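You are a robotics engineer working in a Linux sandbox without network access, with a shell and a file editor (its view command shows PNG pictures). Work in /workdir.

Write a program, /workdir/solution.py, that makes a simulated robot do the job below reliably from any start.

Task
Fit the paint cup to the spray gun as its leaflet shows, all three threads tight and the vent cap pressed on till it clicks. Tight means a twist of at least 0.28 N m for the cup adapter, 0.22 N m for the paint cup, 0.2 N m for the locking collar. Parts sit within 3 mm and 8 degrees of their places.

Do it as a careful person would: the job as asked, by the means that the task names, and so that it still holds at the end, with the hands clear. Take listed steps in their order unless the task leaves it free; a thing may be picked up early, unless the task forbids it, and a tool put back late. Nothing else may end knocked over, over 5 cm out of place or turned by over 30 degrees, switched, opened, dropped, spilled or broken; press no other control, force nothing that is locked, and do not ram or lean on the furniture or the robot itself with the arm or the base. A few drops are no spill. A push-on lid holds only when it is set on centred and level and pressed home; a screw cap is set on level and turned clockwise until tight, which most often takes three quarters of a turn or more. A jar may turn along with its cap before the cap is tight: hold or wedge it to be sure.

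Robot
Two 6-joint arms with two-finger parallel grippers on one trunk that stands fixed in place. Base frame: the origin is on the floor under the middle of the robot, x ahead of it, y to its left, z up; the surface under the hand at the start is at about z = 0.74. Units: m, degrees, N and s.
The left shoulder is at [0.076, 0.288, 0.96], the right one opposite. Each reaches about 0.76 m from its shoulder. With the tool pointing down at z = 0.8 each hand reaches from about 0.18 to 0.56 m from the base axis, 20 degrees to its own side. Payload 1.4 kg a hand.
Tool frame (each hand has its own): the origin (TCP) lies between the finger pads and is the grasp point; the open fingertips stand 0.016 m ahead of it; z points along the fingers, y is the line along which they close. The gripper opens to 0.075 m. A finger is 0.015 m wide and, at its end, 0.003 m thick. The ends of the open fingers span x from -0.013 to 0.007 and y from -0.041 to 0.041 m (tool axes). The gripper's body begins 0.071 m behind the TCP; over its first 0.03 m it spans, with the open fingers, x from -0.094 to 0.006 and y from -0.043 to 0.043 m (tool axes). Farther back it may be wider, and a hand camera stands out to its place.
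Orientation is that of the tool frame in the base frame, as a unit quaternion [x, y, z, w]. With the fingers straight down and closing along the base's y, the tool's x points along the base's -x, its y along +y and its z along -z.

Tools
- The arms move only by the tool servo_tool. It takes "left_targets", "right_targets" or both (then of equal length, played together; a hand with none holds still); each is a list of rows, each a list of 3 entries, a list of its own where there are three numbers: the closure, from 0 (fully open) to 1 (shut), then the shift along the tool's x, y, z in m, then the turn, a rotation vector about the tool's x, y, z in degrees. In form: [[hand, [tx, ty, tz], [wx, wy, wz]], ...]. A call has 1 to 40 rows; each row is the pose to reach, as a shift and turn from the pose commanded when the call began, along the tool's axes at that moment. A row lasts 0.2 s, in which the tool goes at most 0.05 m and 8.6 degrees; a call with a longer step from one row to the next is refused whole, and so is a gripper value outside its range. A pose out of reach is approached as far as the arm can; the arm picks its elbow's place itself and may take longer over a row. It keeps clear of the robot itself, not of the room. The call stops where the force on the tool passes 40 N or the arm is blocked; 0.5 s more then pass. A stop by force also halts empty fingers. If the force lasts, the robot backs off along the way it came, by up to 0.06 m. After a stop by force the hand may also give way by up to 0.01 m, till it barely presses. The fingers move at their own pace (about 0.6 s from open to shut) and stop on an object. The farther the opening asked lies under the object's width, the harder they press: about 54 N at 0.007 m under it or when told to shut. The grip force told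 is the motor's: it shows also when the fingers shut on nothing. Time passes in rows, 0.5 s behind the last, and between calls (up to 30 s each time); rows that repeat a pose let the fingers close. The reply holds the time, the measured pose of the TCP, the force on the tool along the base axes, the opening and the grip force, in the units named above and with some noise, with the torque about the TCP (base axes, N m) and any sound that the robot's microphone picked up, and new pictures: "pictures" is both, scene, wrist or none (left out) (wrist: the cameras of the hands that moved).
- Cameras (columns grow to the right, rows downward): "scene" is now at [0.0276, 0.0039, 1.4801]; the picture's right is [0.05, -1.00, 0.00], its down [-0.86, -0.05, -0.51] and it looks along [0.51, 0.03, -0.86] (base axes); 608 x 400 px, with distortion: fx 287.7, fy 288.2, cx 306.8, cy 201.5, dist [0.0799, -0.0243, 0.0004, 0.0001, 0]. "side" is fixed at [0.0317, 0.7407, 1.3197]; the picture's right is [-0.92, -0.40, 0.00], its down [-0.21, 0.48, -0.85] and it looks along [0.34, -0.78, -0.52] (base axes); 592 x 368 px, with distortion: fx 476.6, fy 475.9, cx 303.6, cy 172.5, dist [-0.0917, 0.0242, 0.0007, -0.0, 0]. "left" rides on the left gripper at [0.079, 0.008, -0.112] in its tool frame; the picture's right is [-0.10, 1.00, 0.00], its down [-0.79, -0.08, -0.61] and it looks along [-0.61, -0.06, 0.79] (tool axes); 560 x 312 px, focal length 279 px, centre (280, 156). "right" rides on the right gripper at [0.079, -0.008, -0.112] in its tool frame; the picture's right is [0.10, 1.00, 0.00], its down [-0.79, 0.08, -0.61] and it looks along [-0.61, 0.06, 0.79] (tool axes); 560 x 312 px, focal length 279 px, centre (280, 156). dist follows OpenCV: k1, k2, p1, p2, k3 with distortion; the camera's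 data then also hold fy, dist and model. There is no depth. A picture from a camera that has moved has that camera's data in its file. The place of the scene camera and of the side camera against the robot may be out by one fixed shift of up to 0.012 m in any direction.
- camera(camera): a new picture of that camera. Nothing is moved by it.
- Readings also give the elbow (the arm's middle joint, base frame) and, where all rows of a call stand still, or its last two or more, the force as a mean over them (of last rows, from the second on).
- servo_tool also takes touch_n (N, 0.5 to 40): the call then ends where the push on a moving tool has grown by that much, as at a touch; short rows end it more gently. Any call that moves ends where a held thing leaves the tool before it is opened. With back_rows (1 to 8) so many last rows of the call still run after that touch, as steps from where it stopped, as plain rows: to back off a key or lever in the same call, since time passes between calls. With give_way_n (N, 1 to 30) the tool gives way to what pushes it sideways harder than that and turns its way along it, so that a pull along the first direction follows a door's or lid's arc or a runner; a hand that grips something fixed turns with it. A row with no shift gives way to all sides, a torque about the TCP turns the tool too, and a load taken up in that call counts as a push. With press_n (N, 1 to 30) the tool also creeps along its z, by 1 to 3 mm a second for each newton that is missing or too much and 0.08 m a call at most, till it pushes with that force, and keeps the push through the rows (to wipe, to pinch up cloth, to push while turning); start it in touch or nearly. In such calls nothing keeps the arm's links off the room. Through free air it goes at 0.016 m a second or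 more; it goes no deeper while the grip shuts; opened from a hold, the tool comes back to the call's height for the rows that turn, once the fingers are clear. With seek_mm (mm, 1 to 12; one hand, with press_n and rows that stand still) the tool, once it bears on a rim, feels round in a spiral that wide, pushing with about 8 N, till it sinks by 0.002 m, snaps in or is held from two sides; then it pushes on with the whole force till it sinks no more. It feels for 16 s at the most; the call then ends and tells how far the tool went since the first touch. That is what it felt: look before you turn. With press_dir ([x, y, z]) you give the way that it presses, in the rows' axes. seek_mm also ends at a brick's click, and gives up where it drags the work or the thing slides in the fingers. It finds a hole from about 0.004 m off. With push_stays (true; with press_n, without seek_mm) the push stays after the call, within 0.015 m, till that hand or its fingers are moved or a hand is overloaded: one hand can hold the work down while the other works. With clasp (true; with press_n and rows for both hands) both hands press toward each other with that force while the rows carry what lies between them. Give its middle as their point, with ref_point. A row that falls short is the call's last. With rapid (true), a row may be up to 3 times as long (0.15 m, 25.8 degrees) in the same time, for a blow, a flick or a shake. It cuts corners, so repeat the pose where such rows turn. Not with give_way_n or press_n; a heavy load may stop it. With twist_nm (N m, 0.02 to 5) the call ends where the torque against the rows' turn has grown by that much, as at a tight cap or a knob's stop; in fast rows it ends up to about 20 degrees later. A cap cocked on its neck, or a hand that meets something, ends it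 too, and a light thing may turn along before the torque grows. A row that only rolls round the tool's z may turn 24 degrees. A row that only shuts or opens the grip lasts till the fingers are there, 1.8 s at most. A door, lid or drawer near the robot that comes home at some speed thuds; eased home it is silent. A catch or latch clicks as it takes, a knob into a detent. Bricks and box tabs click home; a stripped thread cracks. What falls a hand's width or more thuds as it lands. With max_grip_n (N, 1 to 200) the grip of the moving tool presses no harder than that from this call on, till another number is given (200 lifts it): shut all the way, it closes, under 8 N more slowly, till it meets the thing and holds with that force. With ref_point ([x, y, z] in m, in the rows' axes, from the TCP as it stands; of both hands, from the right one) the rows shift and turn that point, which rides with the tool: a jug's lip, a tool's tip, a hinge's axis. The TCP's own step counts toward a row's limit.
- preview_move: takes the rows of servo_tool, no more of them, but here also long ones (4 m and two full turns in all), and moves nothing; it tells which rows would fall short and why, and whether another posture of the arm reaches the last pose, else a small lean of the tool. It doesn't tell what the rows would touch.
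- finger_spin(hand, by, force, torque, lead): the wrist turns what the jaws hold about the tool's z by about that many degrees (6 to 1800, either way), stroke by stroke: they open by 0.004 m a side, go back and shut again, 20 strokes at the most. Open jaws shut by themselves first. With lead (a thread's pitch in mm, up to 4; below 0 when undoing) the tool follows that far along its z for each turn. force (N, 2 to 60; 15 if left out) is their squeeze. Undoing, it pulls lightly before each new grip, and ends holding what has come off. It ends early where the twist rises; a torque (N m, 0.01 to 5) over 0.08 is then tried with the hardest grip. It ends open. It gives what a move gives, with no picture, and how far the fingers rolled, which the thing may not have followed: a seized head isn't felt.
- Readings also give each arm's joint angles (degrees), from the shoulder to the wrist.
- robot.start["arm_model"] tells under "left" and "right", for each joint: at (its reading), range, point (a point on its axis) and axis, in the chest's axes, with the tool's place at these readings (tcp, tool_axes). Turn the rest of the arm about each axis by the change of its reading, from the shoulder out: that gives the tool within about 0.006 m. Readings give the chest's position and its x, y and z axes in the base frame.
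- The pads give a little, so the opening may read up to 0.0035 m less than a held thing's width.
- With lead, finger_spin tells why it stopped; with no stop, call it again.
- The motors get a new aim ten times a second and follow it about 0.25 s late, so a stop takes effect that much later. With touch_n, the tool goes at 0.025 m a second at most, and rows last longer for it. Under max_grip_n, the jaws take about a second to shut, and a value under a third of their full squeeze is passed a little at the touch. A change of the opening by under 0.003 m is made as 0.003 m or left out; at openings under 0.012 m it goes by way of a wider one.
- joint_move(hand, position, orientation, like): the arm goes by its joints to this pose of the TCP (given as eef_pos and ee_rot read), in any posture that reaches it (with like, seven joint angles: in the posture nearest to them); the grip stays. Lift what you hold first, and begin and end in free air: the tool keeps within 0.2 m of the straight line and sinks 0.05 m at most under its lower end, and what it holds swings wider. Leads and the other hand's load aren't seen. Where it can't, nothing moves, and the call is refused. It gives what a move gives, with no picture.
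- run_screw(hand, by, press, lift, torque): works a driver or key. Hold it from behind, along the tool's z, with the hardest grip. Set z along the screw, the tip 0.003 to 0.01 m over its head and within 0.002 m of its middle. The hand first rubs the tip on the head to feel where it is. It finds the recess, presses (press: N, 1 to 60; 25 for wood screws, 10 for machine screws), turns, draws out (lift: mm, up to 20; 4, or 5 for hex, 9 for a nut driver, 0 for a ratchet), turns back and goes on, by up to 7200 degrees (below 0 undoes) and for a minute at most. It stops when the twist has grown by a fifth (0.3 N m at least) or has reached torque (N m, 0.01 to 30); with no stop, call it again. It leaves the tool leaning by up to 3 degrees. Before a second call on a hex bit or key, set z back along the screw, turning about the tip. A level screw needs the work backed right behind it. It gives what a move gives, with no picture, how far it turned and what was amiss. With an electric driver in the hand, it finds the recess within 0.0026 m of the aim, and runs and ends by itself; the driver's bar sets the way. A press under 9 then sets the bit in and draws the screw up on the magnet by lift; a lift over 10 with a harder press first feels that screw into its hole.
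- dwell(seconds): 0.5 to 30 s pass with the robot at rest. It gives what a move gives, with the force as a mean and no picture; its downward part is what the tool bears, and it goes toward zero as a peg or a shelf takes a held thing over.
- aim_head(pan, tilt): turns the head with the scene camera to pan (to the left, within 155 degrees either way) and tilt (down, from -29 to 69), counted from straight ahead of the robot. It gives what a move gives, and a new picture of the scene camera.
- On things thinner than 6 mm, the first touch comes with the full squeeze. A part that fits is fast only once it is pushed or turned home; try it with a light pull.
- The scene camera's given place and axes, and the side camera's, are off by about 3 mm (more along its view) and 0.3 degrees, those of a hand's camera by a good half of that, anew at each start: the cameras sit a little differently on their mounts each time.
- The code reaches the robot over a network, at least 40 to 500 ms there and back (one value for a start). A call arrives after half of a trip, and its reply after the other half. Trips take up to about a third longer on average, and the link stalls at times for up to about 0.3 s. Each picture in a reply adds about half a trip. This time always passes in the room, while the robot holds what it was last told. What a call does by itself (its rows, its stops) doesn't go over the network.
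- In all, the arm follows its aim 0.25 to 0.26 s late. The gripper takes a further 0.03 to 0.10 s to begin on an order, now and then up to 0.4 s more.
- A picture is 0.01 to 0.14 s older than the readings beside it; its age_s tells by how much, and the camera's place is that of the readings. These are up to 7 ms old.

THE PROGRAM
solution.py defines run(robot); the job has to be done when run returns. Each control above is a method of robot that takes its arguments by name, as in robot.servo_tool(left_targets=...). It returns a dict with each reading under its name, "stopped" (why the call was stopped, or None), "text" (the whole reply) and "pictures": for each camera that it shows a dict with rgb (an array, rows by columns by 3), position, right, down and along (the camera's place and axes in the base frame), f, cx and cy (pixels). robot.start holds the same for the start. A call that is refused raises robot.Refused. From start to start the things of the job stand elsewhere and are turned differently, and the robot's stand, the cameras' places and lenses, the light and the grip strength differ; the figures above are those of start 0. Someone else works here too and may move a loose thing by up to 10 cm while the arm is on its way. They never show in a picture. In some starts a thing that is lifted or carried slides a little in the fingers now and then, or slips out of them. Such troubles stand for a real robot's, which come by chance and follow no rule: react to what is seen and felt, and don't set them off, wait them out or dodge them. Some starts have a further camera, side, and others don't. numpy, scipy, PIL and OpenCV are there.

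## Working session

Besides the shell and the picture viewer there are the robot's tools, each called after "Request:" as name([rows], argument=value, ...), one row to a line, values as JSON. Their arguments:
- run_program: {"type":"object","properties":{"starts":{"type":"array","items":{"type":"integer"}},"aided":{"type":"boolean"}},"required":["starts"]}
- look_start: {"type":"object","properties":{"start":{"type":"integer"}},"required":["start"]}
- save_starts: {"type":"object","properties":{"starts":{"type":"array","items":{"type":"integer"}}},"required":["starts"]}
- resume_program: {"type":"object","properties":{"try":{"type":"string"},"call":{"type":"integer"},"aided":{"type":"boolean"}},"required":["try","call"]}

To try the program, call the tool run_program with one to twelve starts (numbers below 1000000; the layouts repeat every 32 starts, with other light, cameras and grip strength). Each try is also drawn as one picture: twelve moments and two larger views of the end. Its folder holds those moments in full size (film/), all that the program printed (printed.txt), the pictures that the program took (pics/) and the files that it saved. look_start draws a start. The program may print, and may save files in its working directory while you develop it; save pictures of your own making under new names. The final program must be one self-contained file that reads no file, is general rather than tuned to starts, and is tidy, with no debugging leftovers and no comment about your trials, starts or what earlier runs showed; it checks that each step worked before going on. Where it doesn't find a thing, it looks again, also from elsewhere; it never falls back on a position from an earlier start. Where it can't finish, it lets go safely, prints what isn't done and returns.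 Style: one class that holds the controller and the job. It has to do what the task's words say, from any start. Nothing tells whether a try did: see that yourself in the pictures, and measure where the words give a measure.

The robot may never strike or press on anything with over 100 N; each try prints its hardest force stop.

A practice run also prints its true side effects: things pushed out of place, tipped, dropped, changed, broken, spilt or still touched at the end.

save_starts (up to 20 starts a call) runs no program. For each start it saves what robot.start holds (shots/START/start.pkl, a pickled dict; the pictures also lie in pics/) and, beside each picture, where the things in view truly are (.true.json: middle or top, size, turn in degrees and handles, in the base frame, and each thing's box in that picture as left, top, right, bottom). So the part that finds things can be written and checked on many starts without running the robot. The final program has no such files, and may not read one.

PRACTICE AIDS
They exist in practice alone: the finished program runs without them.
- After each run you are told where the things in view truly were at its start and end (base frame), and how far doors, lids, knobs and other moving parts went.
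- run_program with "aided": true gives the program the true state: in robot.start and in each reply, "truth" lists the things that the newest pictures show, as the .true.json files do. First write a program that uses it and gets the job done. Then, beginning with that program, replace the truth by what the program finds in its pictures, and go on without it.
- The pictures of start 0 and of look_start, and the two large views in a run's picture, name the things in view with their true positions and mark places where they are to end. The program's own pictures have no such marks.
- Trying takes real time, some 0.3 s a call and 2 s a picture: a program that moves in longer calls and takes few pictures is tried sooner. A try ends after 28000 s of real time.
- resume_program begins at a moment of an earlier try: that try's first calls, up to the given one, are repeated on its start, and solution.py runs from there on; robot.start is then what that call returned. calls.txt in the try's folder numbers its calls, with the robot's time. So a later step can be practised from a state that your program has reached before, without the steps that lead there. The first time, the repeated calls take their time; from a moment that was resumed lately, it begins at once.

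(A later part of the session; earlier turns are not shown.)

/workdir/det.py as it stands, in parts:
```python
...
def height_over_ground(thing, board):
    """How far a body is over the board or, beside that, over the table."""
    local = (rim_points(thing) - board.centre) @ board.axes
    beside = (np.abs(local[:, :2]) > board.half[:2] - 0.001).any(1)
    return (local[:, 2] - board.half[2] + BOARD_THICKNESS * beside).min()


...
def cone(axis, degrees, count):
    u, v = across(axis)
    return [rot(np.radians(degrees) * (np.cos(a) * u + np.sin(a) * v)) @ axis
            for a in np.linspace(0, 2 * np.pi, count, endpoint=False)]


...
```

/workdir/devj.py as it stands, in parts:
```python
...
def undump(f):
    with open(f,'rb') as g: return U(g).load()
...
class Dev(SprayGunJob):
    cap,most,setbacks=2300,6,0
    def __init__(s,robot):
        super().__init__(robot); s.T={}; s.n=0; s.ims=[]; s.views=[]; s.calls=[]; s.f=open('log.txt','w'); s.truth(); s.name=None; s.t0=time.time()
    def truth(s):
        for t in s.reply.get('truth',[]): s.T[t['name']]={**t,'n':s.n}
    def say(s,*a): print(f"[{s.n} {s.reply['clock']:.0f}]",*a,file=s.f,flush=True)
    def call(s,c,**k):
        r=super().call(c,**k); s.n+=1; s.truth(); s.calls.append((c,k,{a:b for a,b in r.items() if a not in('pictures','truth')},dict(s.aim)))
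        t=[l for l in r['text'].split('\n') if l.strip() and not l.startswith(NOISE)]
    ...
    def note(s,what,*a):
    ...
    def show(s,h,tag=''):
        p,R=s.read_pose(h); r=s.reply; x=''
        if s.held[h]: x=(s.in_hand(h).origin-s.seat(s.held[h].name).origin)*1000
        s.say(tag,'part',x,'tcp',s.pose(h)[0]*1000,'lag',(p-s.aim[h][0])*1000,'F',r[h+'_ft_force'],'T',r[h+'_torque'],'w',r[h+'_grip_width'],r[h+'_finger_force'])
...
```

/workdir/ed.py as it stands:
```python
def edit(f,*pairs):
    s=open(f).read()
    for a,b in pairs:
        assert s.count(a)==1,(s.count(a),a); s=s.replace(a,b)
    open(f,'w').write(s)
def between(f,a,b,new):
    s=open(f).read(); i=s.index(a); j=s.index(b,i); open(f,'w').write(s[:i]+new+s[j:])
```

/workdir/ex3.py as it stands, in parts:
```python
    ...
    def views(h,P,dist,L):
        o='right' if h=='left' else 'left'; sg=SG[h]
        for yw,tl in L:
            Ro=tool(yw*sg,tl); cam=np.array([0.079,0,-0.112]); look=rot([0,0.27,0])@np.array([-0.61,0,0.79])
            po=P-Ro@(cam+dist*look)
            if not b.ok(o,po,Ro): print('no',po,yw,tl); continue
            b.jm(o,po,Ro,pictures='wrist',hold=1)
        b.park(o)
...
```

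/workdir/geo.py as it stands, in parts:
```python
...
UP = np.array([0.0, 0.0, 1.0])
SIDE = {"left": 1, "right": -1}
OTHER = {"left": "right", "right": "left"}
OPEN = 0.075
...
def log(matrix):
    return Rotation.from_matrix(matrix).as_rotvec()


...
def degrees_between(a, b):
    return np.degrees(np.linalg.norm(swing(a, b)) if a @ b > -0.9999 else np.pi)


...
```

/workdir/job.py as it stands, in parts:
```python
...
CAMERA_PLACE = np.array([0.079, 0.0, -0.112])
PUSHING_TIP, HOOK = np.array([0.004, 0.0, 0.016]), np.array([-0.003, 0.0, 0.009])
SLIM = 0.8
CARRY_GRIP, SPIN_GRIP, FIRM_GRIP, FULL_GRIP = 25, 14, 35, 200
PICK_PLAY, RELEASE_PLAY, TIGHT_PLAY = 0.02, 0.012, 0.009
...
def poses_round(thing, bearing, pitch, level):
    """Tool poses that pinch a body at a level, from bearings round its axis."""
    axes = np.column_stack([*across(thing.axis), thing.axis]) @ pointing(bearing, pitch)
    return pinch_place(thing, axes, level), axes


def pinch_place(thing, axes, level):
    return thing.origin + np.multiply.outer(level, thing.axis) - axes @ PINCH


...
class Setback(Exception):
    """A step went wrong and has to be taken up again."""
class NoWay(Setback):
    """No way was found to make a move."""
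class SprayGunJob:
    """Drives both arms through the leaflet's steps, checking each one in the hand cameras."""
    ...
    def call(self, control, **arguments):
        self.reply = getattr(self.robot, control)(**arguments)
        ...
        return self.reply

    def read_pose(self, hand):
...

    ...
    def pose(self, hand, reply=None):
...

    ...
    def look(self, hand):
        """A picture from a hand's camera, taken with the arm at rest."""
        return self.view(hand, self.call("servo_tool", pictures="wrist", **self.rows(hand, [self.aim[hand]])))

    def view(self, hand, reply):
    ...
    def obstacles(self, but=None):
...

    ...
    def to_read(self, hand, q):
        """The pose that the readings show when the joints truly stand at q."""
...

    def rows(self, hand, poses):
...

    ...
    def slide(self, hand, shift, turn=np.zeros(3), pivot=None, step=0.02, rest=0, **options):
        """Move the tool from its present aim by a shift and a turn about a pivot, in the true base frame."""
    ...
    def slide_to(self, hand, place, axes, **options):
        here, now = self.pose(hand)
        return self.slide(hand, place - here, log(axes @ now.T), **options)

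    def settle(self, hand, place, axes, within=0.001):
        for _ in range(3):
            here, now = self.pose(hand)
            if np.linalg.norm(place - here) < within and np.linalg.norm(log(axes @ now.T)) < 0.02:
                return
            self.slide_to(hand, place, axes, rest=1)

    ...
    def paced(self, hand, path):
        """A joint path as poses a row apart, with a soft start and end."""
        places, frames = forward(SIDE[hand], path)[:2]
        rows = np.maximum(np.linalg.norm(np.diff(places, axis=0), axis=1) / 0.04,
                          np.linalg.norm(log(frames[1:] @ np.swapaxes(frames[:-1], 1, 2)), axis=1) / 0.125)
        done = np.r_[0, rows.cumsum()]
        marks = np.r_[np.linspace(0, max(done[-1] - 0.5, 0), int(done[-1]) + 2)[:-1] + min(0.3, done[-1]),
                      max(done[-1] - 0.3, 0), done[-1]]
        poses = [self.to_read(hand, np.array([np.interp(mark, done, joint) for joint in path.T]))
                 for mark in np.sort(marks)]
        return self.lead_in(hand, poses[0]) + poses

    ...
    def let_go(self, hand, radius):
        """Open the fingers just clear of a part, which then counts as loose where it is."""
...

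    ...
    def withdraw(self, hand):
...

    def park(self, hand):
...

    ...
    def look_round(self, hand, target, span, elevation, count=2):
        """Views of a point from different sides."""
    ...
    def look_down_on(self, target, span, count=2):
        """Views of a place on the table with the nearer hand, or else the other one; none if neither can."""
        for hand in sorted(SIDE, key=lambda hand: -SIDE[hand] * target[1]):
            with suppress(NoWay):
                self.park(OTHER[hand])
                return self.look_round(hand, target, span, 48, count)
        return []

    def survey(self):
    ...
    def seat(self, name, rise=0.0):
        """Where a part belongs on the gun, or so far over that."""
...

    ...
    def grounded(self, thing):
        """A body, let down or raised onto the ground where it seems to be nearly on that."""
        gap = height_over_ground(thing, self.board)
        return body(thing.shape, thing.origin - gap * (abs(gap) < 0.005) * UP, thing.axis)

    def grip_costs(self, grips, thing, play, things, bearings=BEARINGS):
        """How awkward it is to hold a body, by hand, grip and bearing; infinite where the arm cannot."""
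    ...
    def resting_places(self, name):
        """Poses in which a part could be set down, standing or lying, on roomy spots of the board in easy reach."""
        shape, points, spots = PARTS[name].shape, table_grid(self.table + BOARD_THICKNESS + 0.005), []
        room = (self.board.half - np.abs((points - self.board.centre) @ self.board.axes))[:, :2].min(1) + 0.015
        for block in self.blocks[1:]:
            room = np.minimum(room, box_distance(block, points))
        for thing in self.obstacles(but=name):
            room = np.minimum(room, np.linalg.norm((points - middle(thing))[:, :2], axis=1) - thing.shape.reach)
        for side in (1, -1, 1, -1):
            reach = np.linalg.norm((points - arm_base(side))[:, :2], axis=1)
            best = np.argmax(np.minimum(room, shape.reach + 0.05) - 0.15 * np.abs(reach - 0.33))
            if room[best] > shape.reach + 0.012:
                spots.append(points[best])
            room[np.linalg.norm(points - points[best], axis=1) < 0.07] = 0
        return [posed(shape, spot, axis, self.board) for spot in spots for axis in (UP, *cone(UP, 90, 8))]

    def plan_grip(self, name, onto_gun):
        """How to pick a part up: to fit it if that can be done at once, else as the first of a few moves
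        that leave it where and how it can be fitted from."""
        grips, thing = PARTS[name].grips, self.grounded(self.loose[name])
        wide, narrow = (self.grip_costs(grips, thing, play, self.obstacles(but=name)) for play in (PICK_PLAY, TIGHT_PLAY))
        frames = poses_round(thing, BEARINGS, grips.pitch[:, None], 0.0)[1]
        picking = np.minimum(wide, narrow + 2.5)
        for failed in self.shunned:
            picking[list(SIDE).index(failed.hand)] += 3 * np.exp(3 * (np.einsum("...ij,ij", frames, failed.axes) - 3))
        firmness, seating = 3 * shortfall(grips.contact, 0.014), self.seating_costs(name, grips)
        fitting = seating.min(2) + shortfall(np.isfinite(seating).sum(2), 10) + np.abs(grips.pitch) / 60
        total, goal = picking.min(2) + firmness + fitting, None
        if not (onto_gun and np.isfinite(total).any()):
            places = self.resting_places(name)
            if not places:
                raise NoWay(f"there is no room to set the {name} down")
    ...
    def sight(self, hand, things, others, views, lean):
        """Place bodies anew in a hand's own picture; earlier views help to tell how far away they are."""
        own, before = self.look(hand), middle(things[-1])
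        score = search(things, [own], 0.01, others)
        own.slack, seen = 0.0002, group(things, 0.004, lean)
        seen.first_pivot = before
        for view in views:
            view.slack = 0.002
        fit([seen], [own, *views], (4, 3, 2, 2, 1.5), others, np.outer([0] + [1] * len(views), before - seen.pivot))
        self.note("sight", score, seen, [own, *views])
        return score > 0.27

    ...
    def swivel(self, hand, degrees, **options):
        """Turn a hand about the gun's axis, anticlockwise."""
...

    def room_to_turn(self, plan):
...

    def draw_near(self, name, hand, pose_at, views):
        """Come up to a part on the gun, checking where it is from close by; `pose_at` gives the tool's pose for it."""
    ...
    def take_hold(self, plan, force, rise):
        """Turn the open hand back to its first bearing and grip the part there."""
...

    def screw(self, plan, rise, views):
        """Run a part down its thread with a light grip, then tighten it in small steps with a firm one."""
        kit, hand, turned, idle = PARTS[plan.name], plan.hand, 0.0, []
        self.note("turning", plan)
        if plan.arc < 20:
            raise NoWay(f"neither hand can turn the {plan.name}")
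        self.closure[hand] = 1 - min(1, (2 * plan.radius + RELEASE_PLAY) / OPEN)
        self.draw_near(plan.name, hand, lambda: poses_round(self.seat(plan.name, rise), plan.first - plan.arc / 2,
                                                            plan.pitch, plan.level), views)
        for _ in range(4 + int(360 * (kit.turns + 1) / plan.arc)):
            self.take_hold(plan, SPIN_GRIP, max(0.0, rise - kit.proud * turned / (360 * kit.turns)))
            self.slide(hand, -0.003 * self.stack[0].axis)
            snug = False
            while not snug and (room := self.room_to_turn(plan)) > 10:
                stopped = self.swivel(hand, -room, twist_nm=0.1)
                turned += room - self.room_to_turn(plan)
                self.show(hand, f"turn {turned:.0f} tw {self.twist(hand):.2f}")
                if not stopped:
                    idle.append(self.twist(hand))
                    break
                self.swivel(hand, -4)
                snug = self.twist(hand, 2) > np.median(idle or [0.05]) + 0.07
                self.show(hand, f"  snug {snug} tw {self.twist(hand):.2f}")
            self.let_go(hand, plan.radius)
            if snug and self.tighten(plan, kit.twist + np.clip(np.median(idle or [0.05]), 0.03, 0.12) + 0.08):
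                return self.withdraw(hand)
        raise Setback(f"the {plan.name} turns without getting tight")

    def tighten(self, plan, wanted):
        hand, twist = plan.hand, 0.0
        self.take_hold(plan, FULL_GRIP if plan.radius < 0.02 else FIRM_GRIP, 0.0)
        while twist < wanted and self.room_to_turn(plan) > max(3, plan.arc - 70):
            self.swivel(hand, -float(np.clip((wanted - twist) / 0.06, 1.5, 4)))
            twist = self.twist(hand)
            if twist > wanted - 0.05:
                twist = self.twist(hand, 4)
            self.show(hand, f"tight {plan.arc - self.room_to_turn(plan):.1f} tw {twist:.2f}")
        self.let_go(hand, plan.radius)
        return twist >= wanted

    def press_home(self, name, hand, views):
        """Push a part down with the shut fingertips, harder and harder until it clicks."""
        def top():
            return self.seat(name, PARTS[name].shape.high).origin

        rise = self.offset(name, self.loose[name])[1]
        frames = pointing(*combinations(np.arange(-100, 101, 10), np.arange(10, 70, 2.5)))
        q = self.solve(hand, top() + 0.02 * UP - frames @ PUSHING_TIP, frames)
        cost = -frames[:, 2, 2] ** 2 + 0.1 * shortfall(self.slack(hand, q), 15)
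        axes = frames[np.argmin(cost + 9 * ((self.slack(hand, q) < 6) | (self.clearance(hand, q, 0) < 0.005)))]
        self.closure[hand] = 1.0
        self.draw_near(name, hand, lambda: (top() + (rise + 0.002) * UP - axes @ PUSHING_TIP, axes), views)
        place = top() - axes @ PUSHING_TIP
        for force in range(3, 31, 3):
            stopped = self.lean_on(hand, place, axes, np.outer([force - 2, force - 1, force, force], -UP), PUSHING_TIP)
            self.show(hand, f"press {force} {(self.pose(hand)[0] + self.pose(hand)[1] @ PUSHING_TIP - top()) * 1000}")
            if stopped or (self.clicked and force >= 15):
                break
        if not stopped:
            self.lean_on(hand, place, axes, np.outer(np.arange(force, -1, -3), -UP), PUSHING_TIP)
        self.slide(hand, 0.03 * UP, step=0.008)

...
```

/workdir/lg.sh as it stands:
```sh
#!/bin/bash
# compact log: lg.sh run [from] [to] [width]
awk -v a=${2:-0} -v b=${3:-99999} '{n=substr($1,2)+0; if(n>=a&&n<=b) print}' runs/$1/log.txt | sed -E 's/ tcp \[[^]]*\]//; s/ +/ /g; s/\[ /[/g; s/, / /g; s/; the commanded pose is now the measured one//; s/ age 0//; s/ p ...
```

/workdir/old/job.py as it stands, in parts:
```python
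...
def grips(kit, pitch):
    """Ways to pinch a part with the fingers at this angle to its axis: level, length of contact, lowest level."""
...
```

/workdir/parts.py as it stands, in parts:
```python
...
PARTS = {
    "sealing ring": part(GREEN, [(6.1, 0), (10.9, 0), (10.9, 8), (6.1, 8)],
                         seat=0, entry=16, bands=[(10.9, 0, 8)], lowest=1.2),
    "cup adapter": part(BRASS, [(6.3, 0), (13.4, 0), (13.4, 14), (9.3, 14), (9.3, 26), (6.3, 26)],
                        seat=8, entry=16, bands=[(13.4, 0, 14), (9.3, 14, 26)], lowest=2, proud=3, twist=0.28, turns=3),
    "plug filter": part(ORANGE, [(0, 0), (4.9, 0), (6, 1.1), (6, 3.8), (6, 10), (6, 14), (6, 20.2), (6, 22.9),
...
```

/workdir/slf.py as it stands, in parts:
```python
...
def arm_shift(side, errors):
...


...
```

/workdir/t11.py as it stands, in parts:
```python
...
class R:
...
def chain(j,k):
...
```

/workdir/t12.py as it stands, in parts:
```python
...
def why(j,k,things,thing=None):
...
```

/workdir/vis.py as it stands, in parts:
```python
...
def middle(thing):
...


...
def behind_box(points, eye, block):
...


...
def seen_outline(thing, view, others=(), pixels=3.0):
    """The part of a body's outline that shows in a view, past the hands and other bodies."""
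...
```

```bash
cd /workdir; cat runs/02[234]_start*/log.txt | grep '   >' | sed -E 's/^\[[0-9 ]+\] +> //; s/-?[0-9]+\.?[0-9]*/N/g' | sort | uniq -c | sort -rn | cut -c1-420 | head -30; ./lg.sh 023_start12 909 915
```

```text
    175 stopped in row N (left hand): the torque grew by the amount asked; the commanded pose is now the measured one
     22 stopped in row N (right hand): the torque grew by the amount asked; the commanded pose is now the measured one
     14 heard: snap
     11 stopped in row N (left hand): the arm was blocked (hand on something outside); the commanded pose is now the measured one
      6 stopped in row N (left hand): the arm was blocked; the commanded pose is now the measured one
      5 right hand out of reach, approached as far as the arm can: row N (row N: the arm would meet the other arm; short by N m and N degrees)
      4 left hand out of reach, approached as far as the arm can: row N (row N: the arm would meet the robot's body; short by N m and N degrees)
      3 left hand out of reach, approached as far as the arm can: row N (row N: the arm would meet the other arm; short by N m and N degrees)
      2 stopped in row N (left hand): the held thing left the tool; the commanded pose is now the measured one
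      2 stopped in row N (left hand): the arm was blocked (hand on the robot's body); the commanded pose is now the measured one
      2 stopped in row N (left hand): the arm was blocked (arm near the other arm); the commanded pose is now the measured one
      2 heard: thud
      1 stopped in row N (right hand): the held thing left the tool; the commanded pose is now the measured one
      1 heard: thud | stopped in row N (right hand): the held thing left the tool; the commanded pose is now the measured one
      1 heard: thud | stopped in row N (left hand): the held thing left the tool; the commanded pose is now the measured one
[915 1650] sight 0.18 sup 0.53 moved [3.6 -3.3 3.5] own [111. 100.5 -62.2]
[915 1650] SETBACK the cup liner is no longer where it was
```

```bash
cd /workdir; cat > t14.py <<'E'
from t12 import *
def at(run,cp,n=None):
    j=SprayGunJob(R()); d,_=undump(f'runs/{run}/cp{cp}.pkl'); vars(j).update(d); j.note=lambda *a:None
    if n: j.loose=dict([v for v in undump(f'runs/{run}/views.pkl') if v.n>=n][0].loose)
    return j
if __name__=='__main__':
    for run,cp,n,k in (('023_start26',836,845,'vent cap'),('023_start26',836,None,'vent cap'),('023_start9',289,296,'plug filter'),('023_start9',289,302,'plug filter')):
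        j=at(run,cp,n); t=j.loose[k]; print(run,n,middle(t)*1000,t.axis*100,'h %.1f'%(height_over_ground(t,j.board)*1000),'inlet',j.stack[0].origin*1000,[ (h,arm_shift(SIDE[h],j.errors[h])*1000) for h in SIDE])
        why(j,k,j.obstacles(but=k)); g=PARTS[k].grips
        c=j.grip_costs(g,j.grounded(t),TIGHT_PLAY,j.obstacles(but=k)); print('finite',np.isfinite(c).sum((1,2)),c.min()); print(chain(j,k))
E
python t14.py 2>&1 | cut -c1-250; grep -n 'spot filter' runs/023_start9/log.txt
```

```text
023_start26 845 [207.2 -14.  747.7] [ -3.7   1.2 -99.9] h 2.3 inlet [395.6  53.9 858.9] [('left', array([12.3,  0.5, -4. ])), ('right', array([-0.2,  5.4, -2.6]))]
    left 0.02 20613 ok 751 best tips 9.6 rest 13.4 pitch -135 contact 4.0 lean 2 slack 19 z [-60.5 -39.7 -69. ] ball 7 [-175.9  -85.6 -109.6]
    left 0.008 20613 ok 763 best tips 9.8 rest 13.4 pitch -135 contact 4.0 lean 2 slack 19 z [-60.5 -39.7 -69. ] ball 7 [-179.4  -80.7 -109.4]
    right 0.02 21056 ok 707 best tips 9.1 rest 18.2 pitch -140 contact 4.5 lean 0 slack 5 z [-61.   28.1 -74.1] ball 6 [-178.7  -48.7 -110.1]
    right 0.008 21056 ok 710 best tips 9.2 rest 19.8 pitch -140 contact 4.5 lean 0 slack 5 z [-61.   28.1 -74.1] ball 6 [-181.3  -54.1 -110. ]
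finite [ 36 127] 0.44335827412255857
cap NOWAY
023_start26 None [206.3 -15.9 748.8] [  -1.2    0.9 -100. ] h 3.5 inlet [395.6  53.9 858.9] [('left', array([12.3,  0.5, -4. ])), ('right', array([-0.2,  5.4, -2.6]))]
    left 0.02 20503 ok 643 best tips 9.8 rest 16.0 pitch -135 contact 4.0 lean 1 slack 21 z [-58.8 -39.9 -70.3] ball 7 [-177.   -87.5 -109.4]
    left 0.008 20503 ok 652 best tips 9.9 rest 16.0 pitch -135 contact 4.0 lean 1 slack 21 z [-58.8 -39.9 -70.3] ball 7 [-180.4  -82.6 -109.3]
    right 0.02 21062 ok 619 best tips 10.1 rest 14.6 pitch -135 contact 4.0 lean 0 slack 14 z [-58.8  41.2 -69.6] ball 6 [-177.   -52.2 -109.1]
    right 0.008 21062 ok 623 best tips 10.1 rest 14.6 pitch -135 contact 4.0 lean 0 slack 14 z [-58.8  41.2 -69.6] ball 6 [-180.4  -57.2 -109.1]
finite [20 86] 0.6890983142550415
cap r-130c8/22>L r70c0/2
023_start9 296 [522.8 125.8 738. ] [93.4 35.8  1.1] h -5.7 inlet [398.1   3.  857.9] [('left', array([ 3.6,  0.4, -0.3])), ('right', array([ 6.4, -0.6, -5.4]))]
    left 0.02 5447 ok 0 best tips -7.2 rest -2.4 pitch 115 contact 15.0 lean 0 slack 50 z [ 40.5  15.1 -90.2] ball 7 [ 116.7  138.6 -126. ]
    left 0.008 5447 ok 0 best tips -7.0 rest -2.2 pitch 110 contact 11.0 lean 0 slack 53 z [ 33.   12.2 -93.6] ball 7 [ 111.   130.  -125.8]
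    right 0.02 5160 ok 0 best tips -7.4 rest -1.5 pitch 125 contact 16.5 lean 0 slack 13 z [ 54.5  20.5 -81.3] ball 7 [ 120.7  140.1 -126.2]
    right 0.008 5160 ok 0 best tips -7.4 rest 2.8 pitch 125 contact 14.0 lean 0 slack 10 z [ 54.5  20.5 -81.3] ball 7 [ 125.1  135.4 -126.1]
finite [0 0] inf
fil NOWAY
023_start9 302 [522.  126.3 739.6] [93.6 35.2 -0.3] h -4.0 inlet [398.1   3.  857.9] [('left', array([ 3.6,  0.4, -0.3])), ('right', array([ 6.4, -0.6, -5.4]))]
    left 0.02 5756 ok 0 best tips -1.9 rest 2.3 pitch 130 contact 17.5 lean 0 slack 39 z [ 59.9  22.6 -76.8] ball 6 [ 130.8  107.1 -120.6]
    left 0.008 5756 ok 0 best tips -1.8 rest 2.3 pitch 130 contact 17.5 lean 0 slack 38 z [ 59.9  22.6 -76.8] ball 6 [ 126.4  111.9 -120.6]
    right 0.02 5445 ok 0 best tips -1.9 rest 2.3 pitch 130 contact 17.5 lean 0 slack 28 z [ 59.9  22.6 -76.8] ball 6 [ 130.8  107.1 -120.6]
    right 0.008 5445 ok 0 best tips -1.8 rest 2.3 pitch 130 contact 17.5 lean 0 slack 29 z [ 59.9  22.6 -76.8] ball 6 [ 126.4  111.9 -120.6]
finite [11  9] 7.872698023496639
fil r130c8/25>L r85c3/6
8:[56 74] spot filter 0.40 [ 126.   121.3 -117.9] tilt 79 vs truth [ 0.   0.3 -0.9] tilt 90 age 0
```

```bash
cd /workdir; cat ed.py build.sh b.sh full.py; cat > tmp/e1.py <<'E'
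from ed import *
edit('job.py',
('''        """A picture from a hand's camera, taken with the arm at rest."""
        return self.view(hand, self.call("servo_tool", pictures="wrist", **self.rows(hand, [self.aim[hand]])))
''','''        """A picture from a hand's camera, taken again where the arm had not yet come to rest."""
        for _ in range(4):
            before = self.read_pose(hand)[0]
            reply = self.call("servo_tool", pictures="wrist", **self.rows(hand, [self.aim[hand]]))
            if np.linalg.norm(self.read_pose(hand)[0] - before) < 0.0025:
                break
        return self.view(hand, reply)
'''),
('''        for _ in range(3):
            here, now = self.pose(hand)
            if np.linalg.norm(place - here) < within and np.linalg.norm(log(axes @ now.T)) < 0.02:
                return
''','''        for leeway in (0, 0, 0.0005, 0.0015, 0.002, 0.0025, 0.003):
            here, now = self.pose(hand)
            if np.linalg.norm(place - here) < within + leeway and np.linalg.norm(log(axes @ now.T)) < 0.02 + 10 * leeway:
                return
'''),
('''            here, now = self.pose(hand)
            if np.linalg.norm(here - place) < 0.03 and np.linalg.norm(log(axes @ now.T)) < 0.17:
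                return
            self.aim[hand] = self.read_pose(hand)
''','''            if np.linalg.norm(self.pose(hand)[0] - place) > 0.008:
                self.call("dwell", seconds=2)
            here, now = self.pose(hand)
            if np.linalg.norm(here - place) < 0.014 and np.linalg.norm(log(axes @ now.T)) < 0.1:
                return
            self.aim[hand] = self.read_pose(hand)
'''),
('''        rows = np.maximum(np.linalg.norm(np.diff(places, axis=0), axis=1) / 0.04,
                          np.linalg.norm(log(frames[1:] @ np.swapaxes(frames[:-1], 1, 2)), axis=1) / 0.125)
        done = np.r_[0, rows.cumsum()]
        marks = np.r_[np.linspace(0, max(done[-1] - 0.5, 0), int(done[-1]) + 2)[:-1] + min(0.3, done[-1]),
                      max(done[-1] - 0.3, 0), done[-1]]
        poses = [self.to_read(hand, np.array([np.interp(mark, done, joint) for joint in path.T]))
                 for mark in np.sort(marks)]
''','''        rows = np.maximum.reduce([np.linalg.norm(np.diff(places, axis=0), axis=1) / 0.04,
                                  np.linalg.norm(log(frames[1:] @ np.swapaxes(frames[:-1], 1, 2)), axis=1) / 0.125,
                                  np.abs(np.diff(path[:, :3], axis=0)).max(1) / 0.09])
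        done = np.r_[0, rows.cumsum()]
        steps = np.arange(1, int(done[-1]) + 5)
        marks = np.minimum(1, np.minimum(steps / 3, steps[::-1] / 5)).cumsum()
        poses = [self.to_read(hand, np.array([np.interp(mark, done, joint) for joint in path.T]))
                 for mark in marks * done[-1] / marks[-1]]
'''),
('''        """Views of a place on the table with the nearer hand, or else the other one; none if neither can."""
        for hand in sorted(SIDE, key=lambda hand: -SIDE[hand] * target[1]):
            with suppress(NoWay):
                self.park(OTHER[hand])
                return self.look_round(hand, target, span, 48, count)
        return []
''','''        """Views of a place on the table with the nearer hand, and with the other one where those are too alike."""
        views = []
        for hand in sorted(SIDE, key=lambda hand: -SIDE[hand] * target[1]):
            with suppress(NoWay):
                self.park(OTHER[hand])
                views += self.look_round(hand, target, span, 48, 1 if views else count)
                if count == 1 or max(degrees_between(views[0].eye - target, view.eye - target) for view in views) > 20:
                    break
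        return views
'''),
('''thing.origin - gap * (abs(gap) < 0.005) * UP''','''thing.origin - gap * (-0.009 < gap < 0.006) * UP'''),
('''for axis in (UP, *cone(UP, 90, 8))]''','''for axis in (UP, -UP, *cone(UP, 90, 8))]'''),
('''        picking = np.minimum(wide, narrow + 2.5)
''','''        eyes = pinch_place(thing, frames, grips.level[:, None]) + frames @ CAMERA_PLACE
        blind = np.any([behind_box(eyes.reshape(-1, 3), middle(thing), block) for block in self.blocks[1:]], axis=0)
        picking = np.minimum(wide, narrow + 2.5) + 3 * blind.reshape(eyes.shape[:2])
'''),
('''        own, before = self.look(hand), middle(things[-1])
        score''','''        own, before = self.look(hand), middle(things[-1])
        edges = [seen_outline(thing, own, others) for thing in things]
        if sum(len(edge.points) for edge in edges) < 0.2 * sum(edge.whole for edge in edges):
            return True
        score'''),
('''        """Place bodies anew in a hand's own picture; earlier views help to tell how far away they are."""''',
'''        """Place bodies anew in a hand's own picture, unless they are hidden in that; earlier views help to tell
        how far away they are. Returns whether they are still there."""'''),
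)
between('job.py','    def screw(self, plan, rise, views):','    def press_home(','''    def screw(self, plan, rise, views):
        """Run a part down its thread with a light grip, then tighten it in small steps with a firm one."""
        kit, hand, turned, idle, held = PARTS[plan.name], plan.hand, 0.0, [0.05], 0
        self.note("turning", plan)
        if plan.arc < 20:
            raise NoWay(f"neither hand can turn the {plan.name}")
        self.closure[hand] = 1 - min(1, (2 * plan.radius + RELEASE_PLAY) / OPEN)
        self.draw_near(plan.name, hand, lambda: poses_round(self.seat(plan.name, rise), plan.first - plan.arc / 2,
                                                            plan.pitch, plan.level), views)
        for _ in range(6 + int(360 * (kit.turns + 1) / plan.arc)):
            if not held:
                self.take_hold(plan, SPIN_GRIP, max(0.0, rise - kit.proud * turned / (360 * kit.turns)))
                self.slide(hand, -0.003 * self.stack[0].axis)
                room = self.room_to_turn(plan)
                snug = self.swivel(hand, -room, twist_nm=0.1)
                turned += room - self.room_to_turn(plan)
                idle += [] if snug else [self.twist(hand)]
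                self.show(hand, f"turn {turned:.0f} tw {self.twist(hand):.2f}")
                self.let_go(hand, plan.radius)
                if not snug and turned < 360 * kit.turns + 30:
                    continue
            twist = self.tighten(plan, AMPLE * kit.twist, np.clip(np.median(idle), 0.03, 0.1))
            held = held + 1 if twist > kit.twist else 0
            if twist >= AMPLE * kit.twist or held > 1:
                return self.withdraw(hand)
        raise Setback(f"the {plan.name} turns without getting tight")

    def tighten(self, plan, wanted, friction):
        """Turn a part on until it resists with the wanted twist or the stroke ends; returns the twist it bore."""
        hand, twists = plan.hand, [0.0] * 5
        self.take_hold(plan, FULL_GRIP if plan.radius < 0.02 else FIRM_GRIP, 0.0)
        while twists[-1] < wanted and self.room_to_turn(plan) > max(3, plan.arc - 70):
            self.swivel(hand, -float(np.clip((0.35 - twists[-1]) / 0.06, 1.5, 4)))
            twist = self.twist(hand) - friction
            twists.append(self.twist(hand, 4 if twist > wanted - 0.05 else 2) - friction if twist > 0.15 else twist)
            self.show(hand, f"tight {plan.arc - self.room_to_turn(plan):.1f} tw {twists[-1] + friction:.2f}")
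        self.let_go(hand, plan.radius)
        return twists[-1] if twists[-1] >= wanted else sorted(twists)[-5]

''')
edit('job.py',('SLIM = 0.8\n','SLIM, AMPLE = 0.8, 1.6\n'))
E
python tmp/e1.py 2>&1 | tail -3 || true; PYTHONPATH=. python tmp/e1.py; diff old/job_023.py job.py | wc -l
```

```text
def edit(f,*pairs):
    s=open(f).read()
    for a,b in pairs:
        assert s.count(a)==1,(s.count(a),a); s=s.replace(a,b)
    open(f,'w').write(s)
def between(f,a,b,new):
    s=open(f).read(); i=s.index(a); j=s.index(b,i); open(f,'w').write(s[:i]+new+s[j:])
#!/bin/bash
# usage: build.sh a.py b.py ... -> solution.py
cat "$@" | grep -v '^from \(kin\|cal\|lib\|vis\|tools\|geo\|job\|parts\|world\|det\|slf\|devj\) import' > /workdir/solution.py
python3 -m py_compile /workdir/solution.py
#!/bin/bash
cd /workdir; ./build.sh geo.py vis.py slf.py parts.py $( [ -f det.py ] && echo det.py ) job.py devj.py "$@"
from devj import *
def run(robot):
    Dev(robot).go()
143Traceback (most recent call last):
  File "/workdir/tmp/e1.py", line 2, in <module>
    edit('job.py',
    ~~~~^^^^^^^^^^
    ('''        """A picture from a hand's camera, taken with the arm at rest."""
    ^^^^^^^^^^^^^^^^^^^^^^^^^^^^^^^^^^^^^^^^^^^^^^^^^^^^^^^^^^^^^^^^^^^^^^^^^^^^^
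    ...<76 lines>...
            how far away they are. Returns whether they are still there."""'''),
            ^^^^^^^^^^^^^^^^^^^^^^^^^^^^^^^^^^^^^^^^^^^^^^^^^^^^^^^^^^^^^^^^^^^^
    )
    ^
  File "/workdir/ed.py", line 4, in edit
    assert s.count(a)==1,(s.count(a),a); s=s.replace(a,b)
           ^^^^^^^^^^^^^
AssertionError: (0, '        """A picture from a hand\'s camera, taken with the arm at rest."""\n        return self.view(hand, self.call("servo_tool", pictures="wrist", **self.rows(hand, [self.aim[hand]])))\n')
```

```bash
cd /workdir; python t14.py 2>&1 | grep -v 'ok ' | cut -c1-200; ls -d runs/022*; ./b.sh full.py
```

```text
023_start26 845 [207.2 -14.  747.7] [ -3.7   1.2 -99.9] h 2.3 inlet [395.6  53.9 858.9] [('left', array([12.3,  0.5, -4. ])), ('right', array([-0.2,  5.4, -2.6]))]
finite [ 36 127] 0.44335827412255857
cap r155c1/21>L r140c1/12>L r70c0/2
023_start26 None [206.3 -15.9 748.8] [  -1.2    0.9 -100. ] h 3.5 inlet [395.6  53.9 858.9] [('left', array([12.3,  0.5, -4. ])), ('right', array([-0.2,  5.4, -2.6]))]
finite [20 86] 0.6890983142550415
cap r150c1/21>L r140c1/12>L r70c0/2
023_start9 296 [522.8 125.8 738. ] [93.4 35.8  1.1] h -5.7 inlet [398.1   3.  857.9] [('left', array([ 3.6,  0.4, -0.3])), ('right', array([ 6.4, -0.6, -5.4]))]
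finite [5 5] 8.266870663757839
fil r130c9/26>L r85c3/6
023_start9 302 [522.  126.3 739.6] [93.6 35.2 -0.3] h -4.0 inlet [398.1   3.  857.9] [('left', array([ 3.6,  0.4, -0.3])), ('right', array([ 6.4, -0.6, -5.4]))]
finite [11  9] 7.872698023496639
fil r130c8/25>L r85c3/6
runs/022_start1
runs/022_start17
runs/022_start2
runs/022_start31
runs/022_start4
runs/022_start7
```

```bash
cd /workdir; sed -i 's/cap,most,setbacks=2300,6,0/cap,most,setbacks=2900,6,0/' devj.py; ./b.sh full.py; cp job.py old/job_025.py; wc solution.py
```

```text
  2074  13468 116281 solution.py
```

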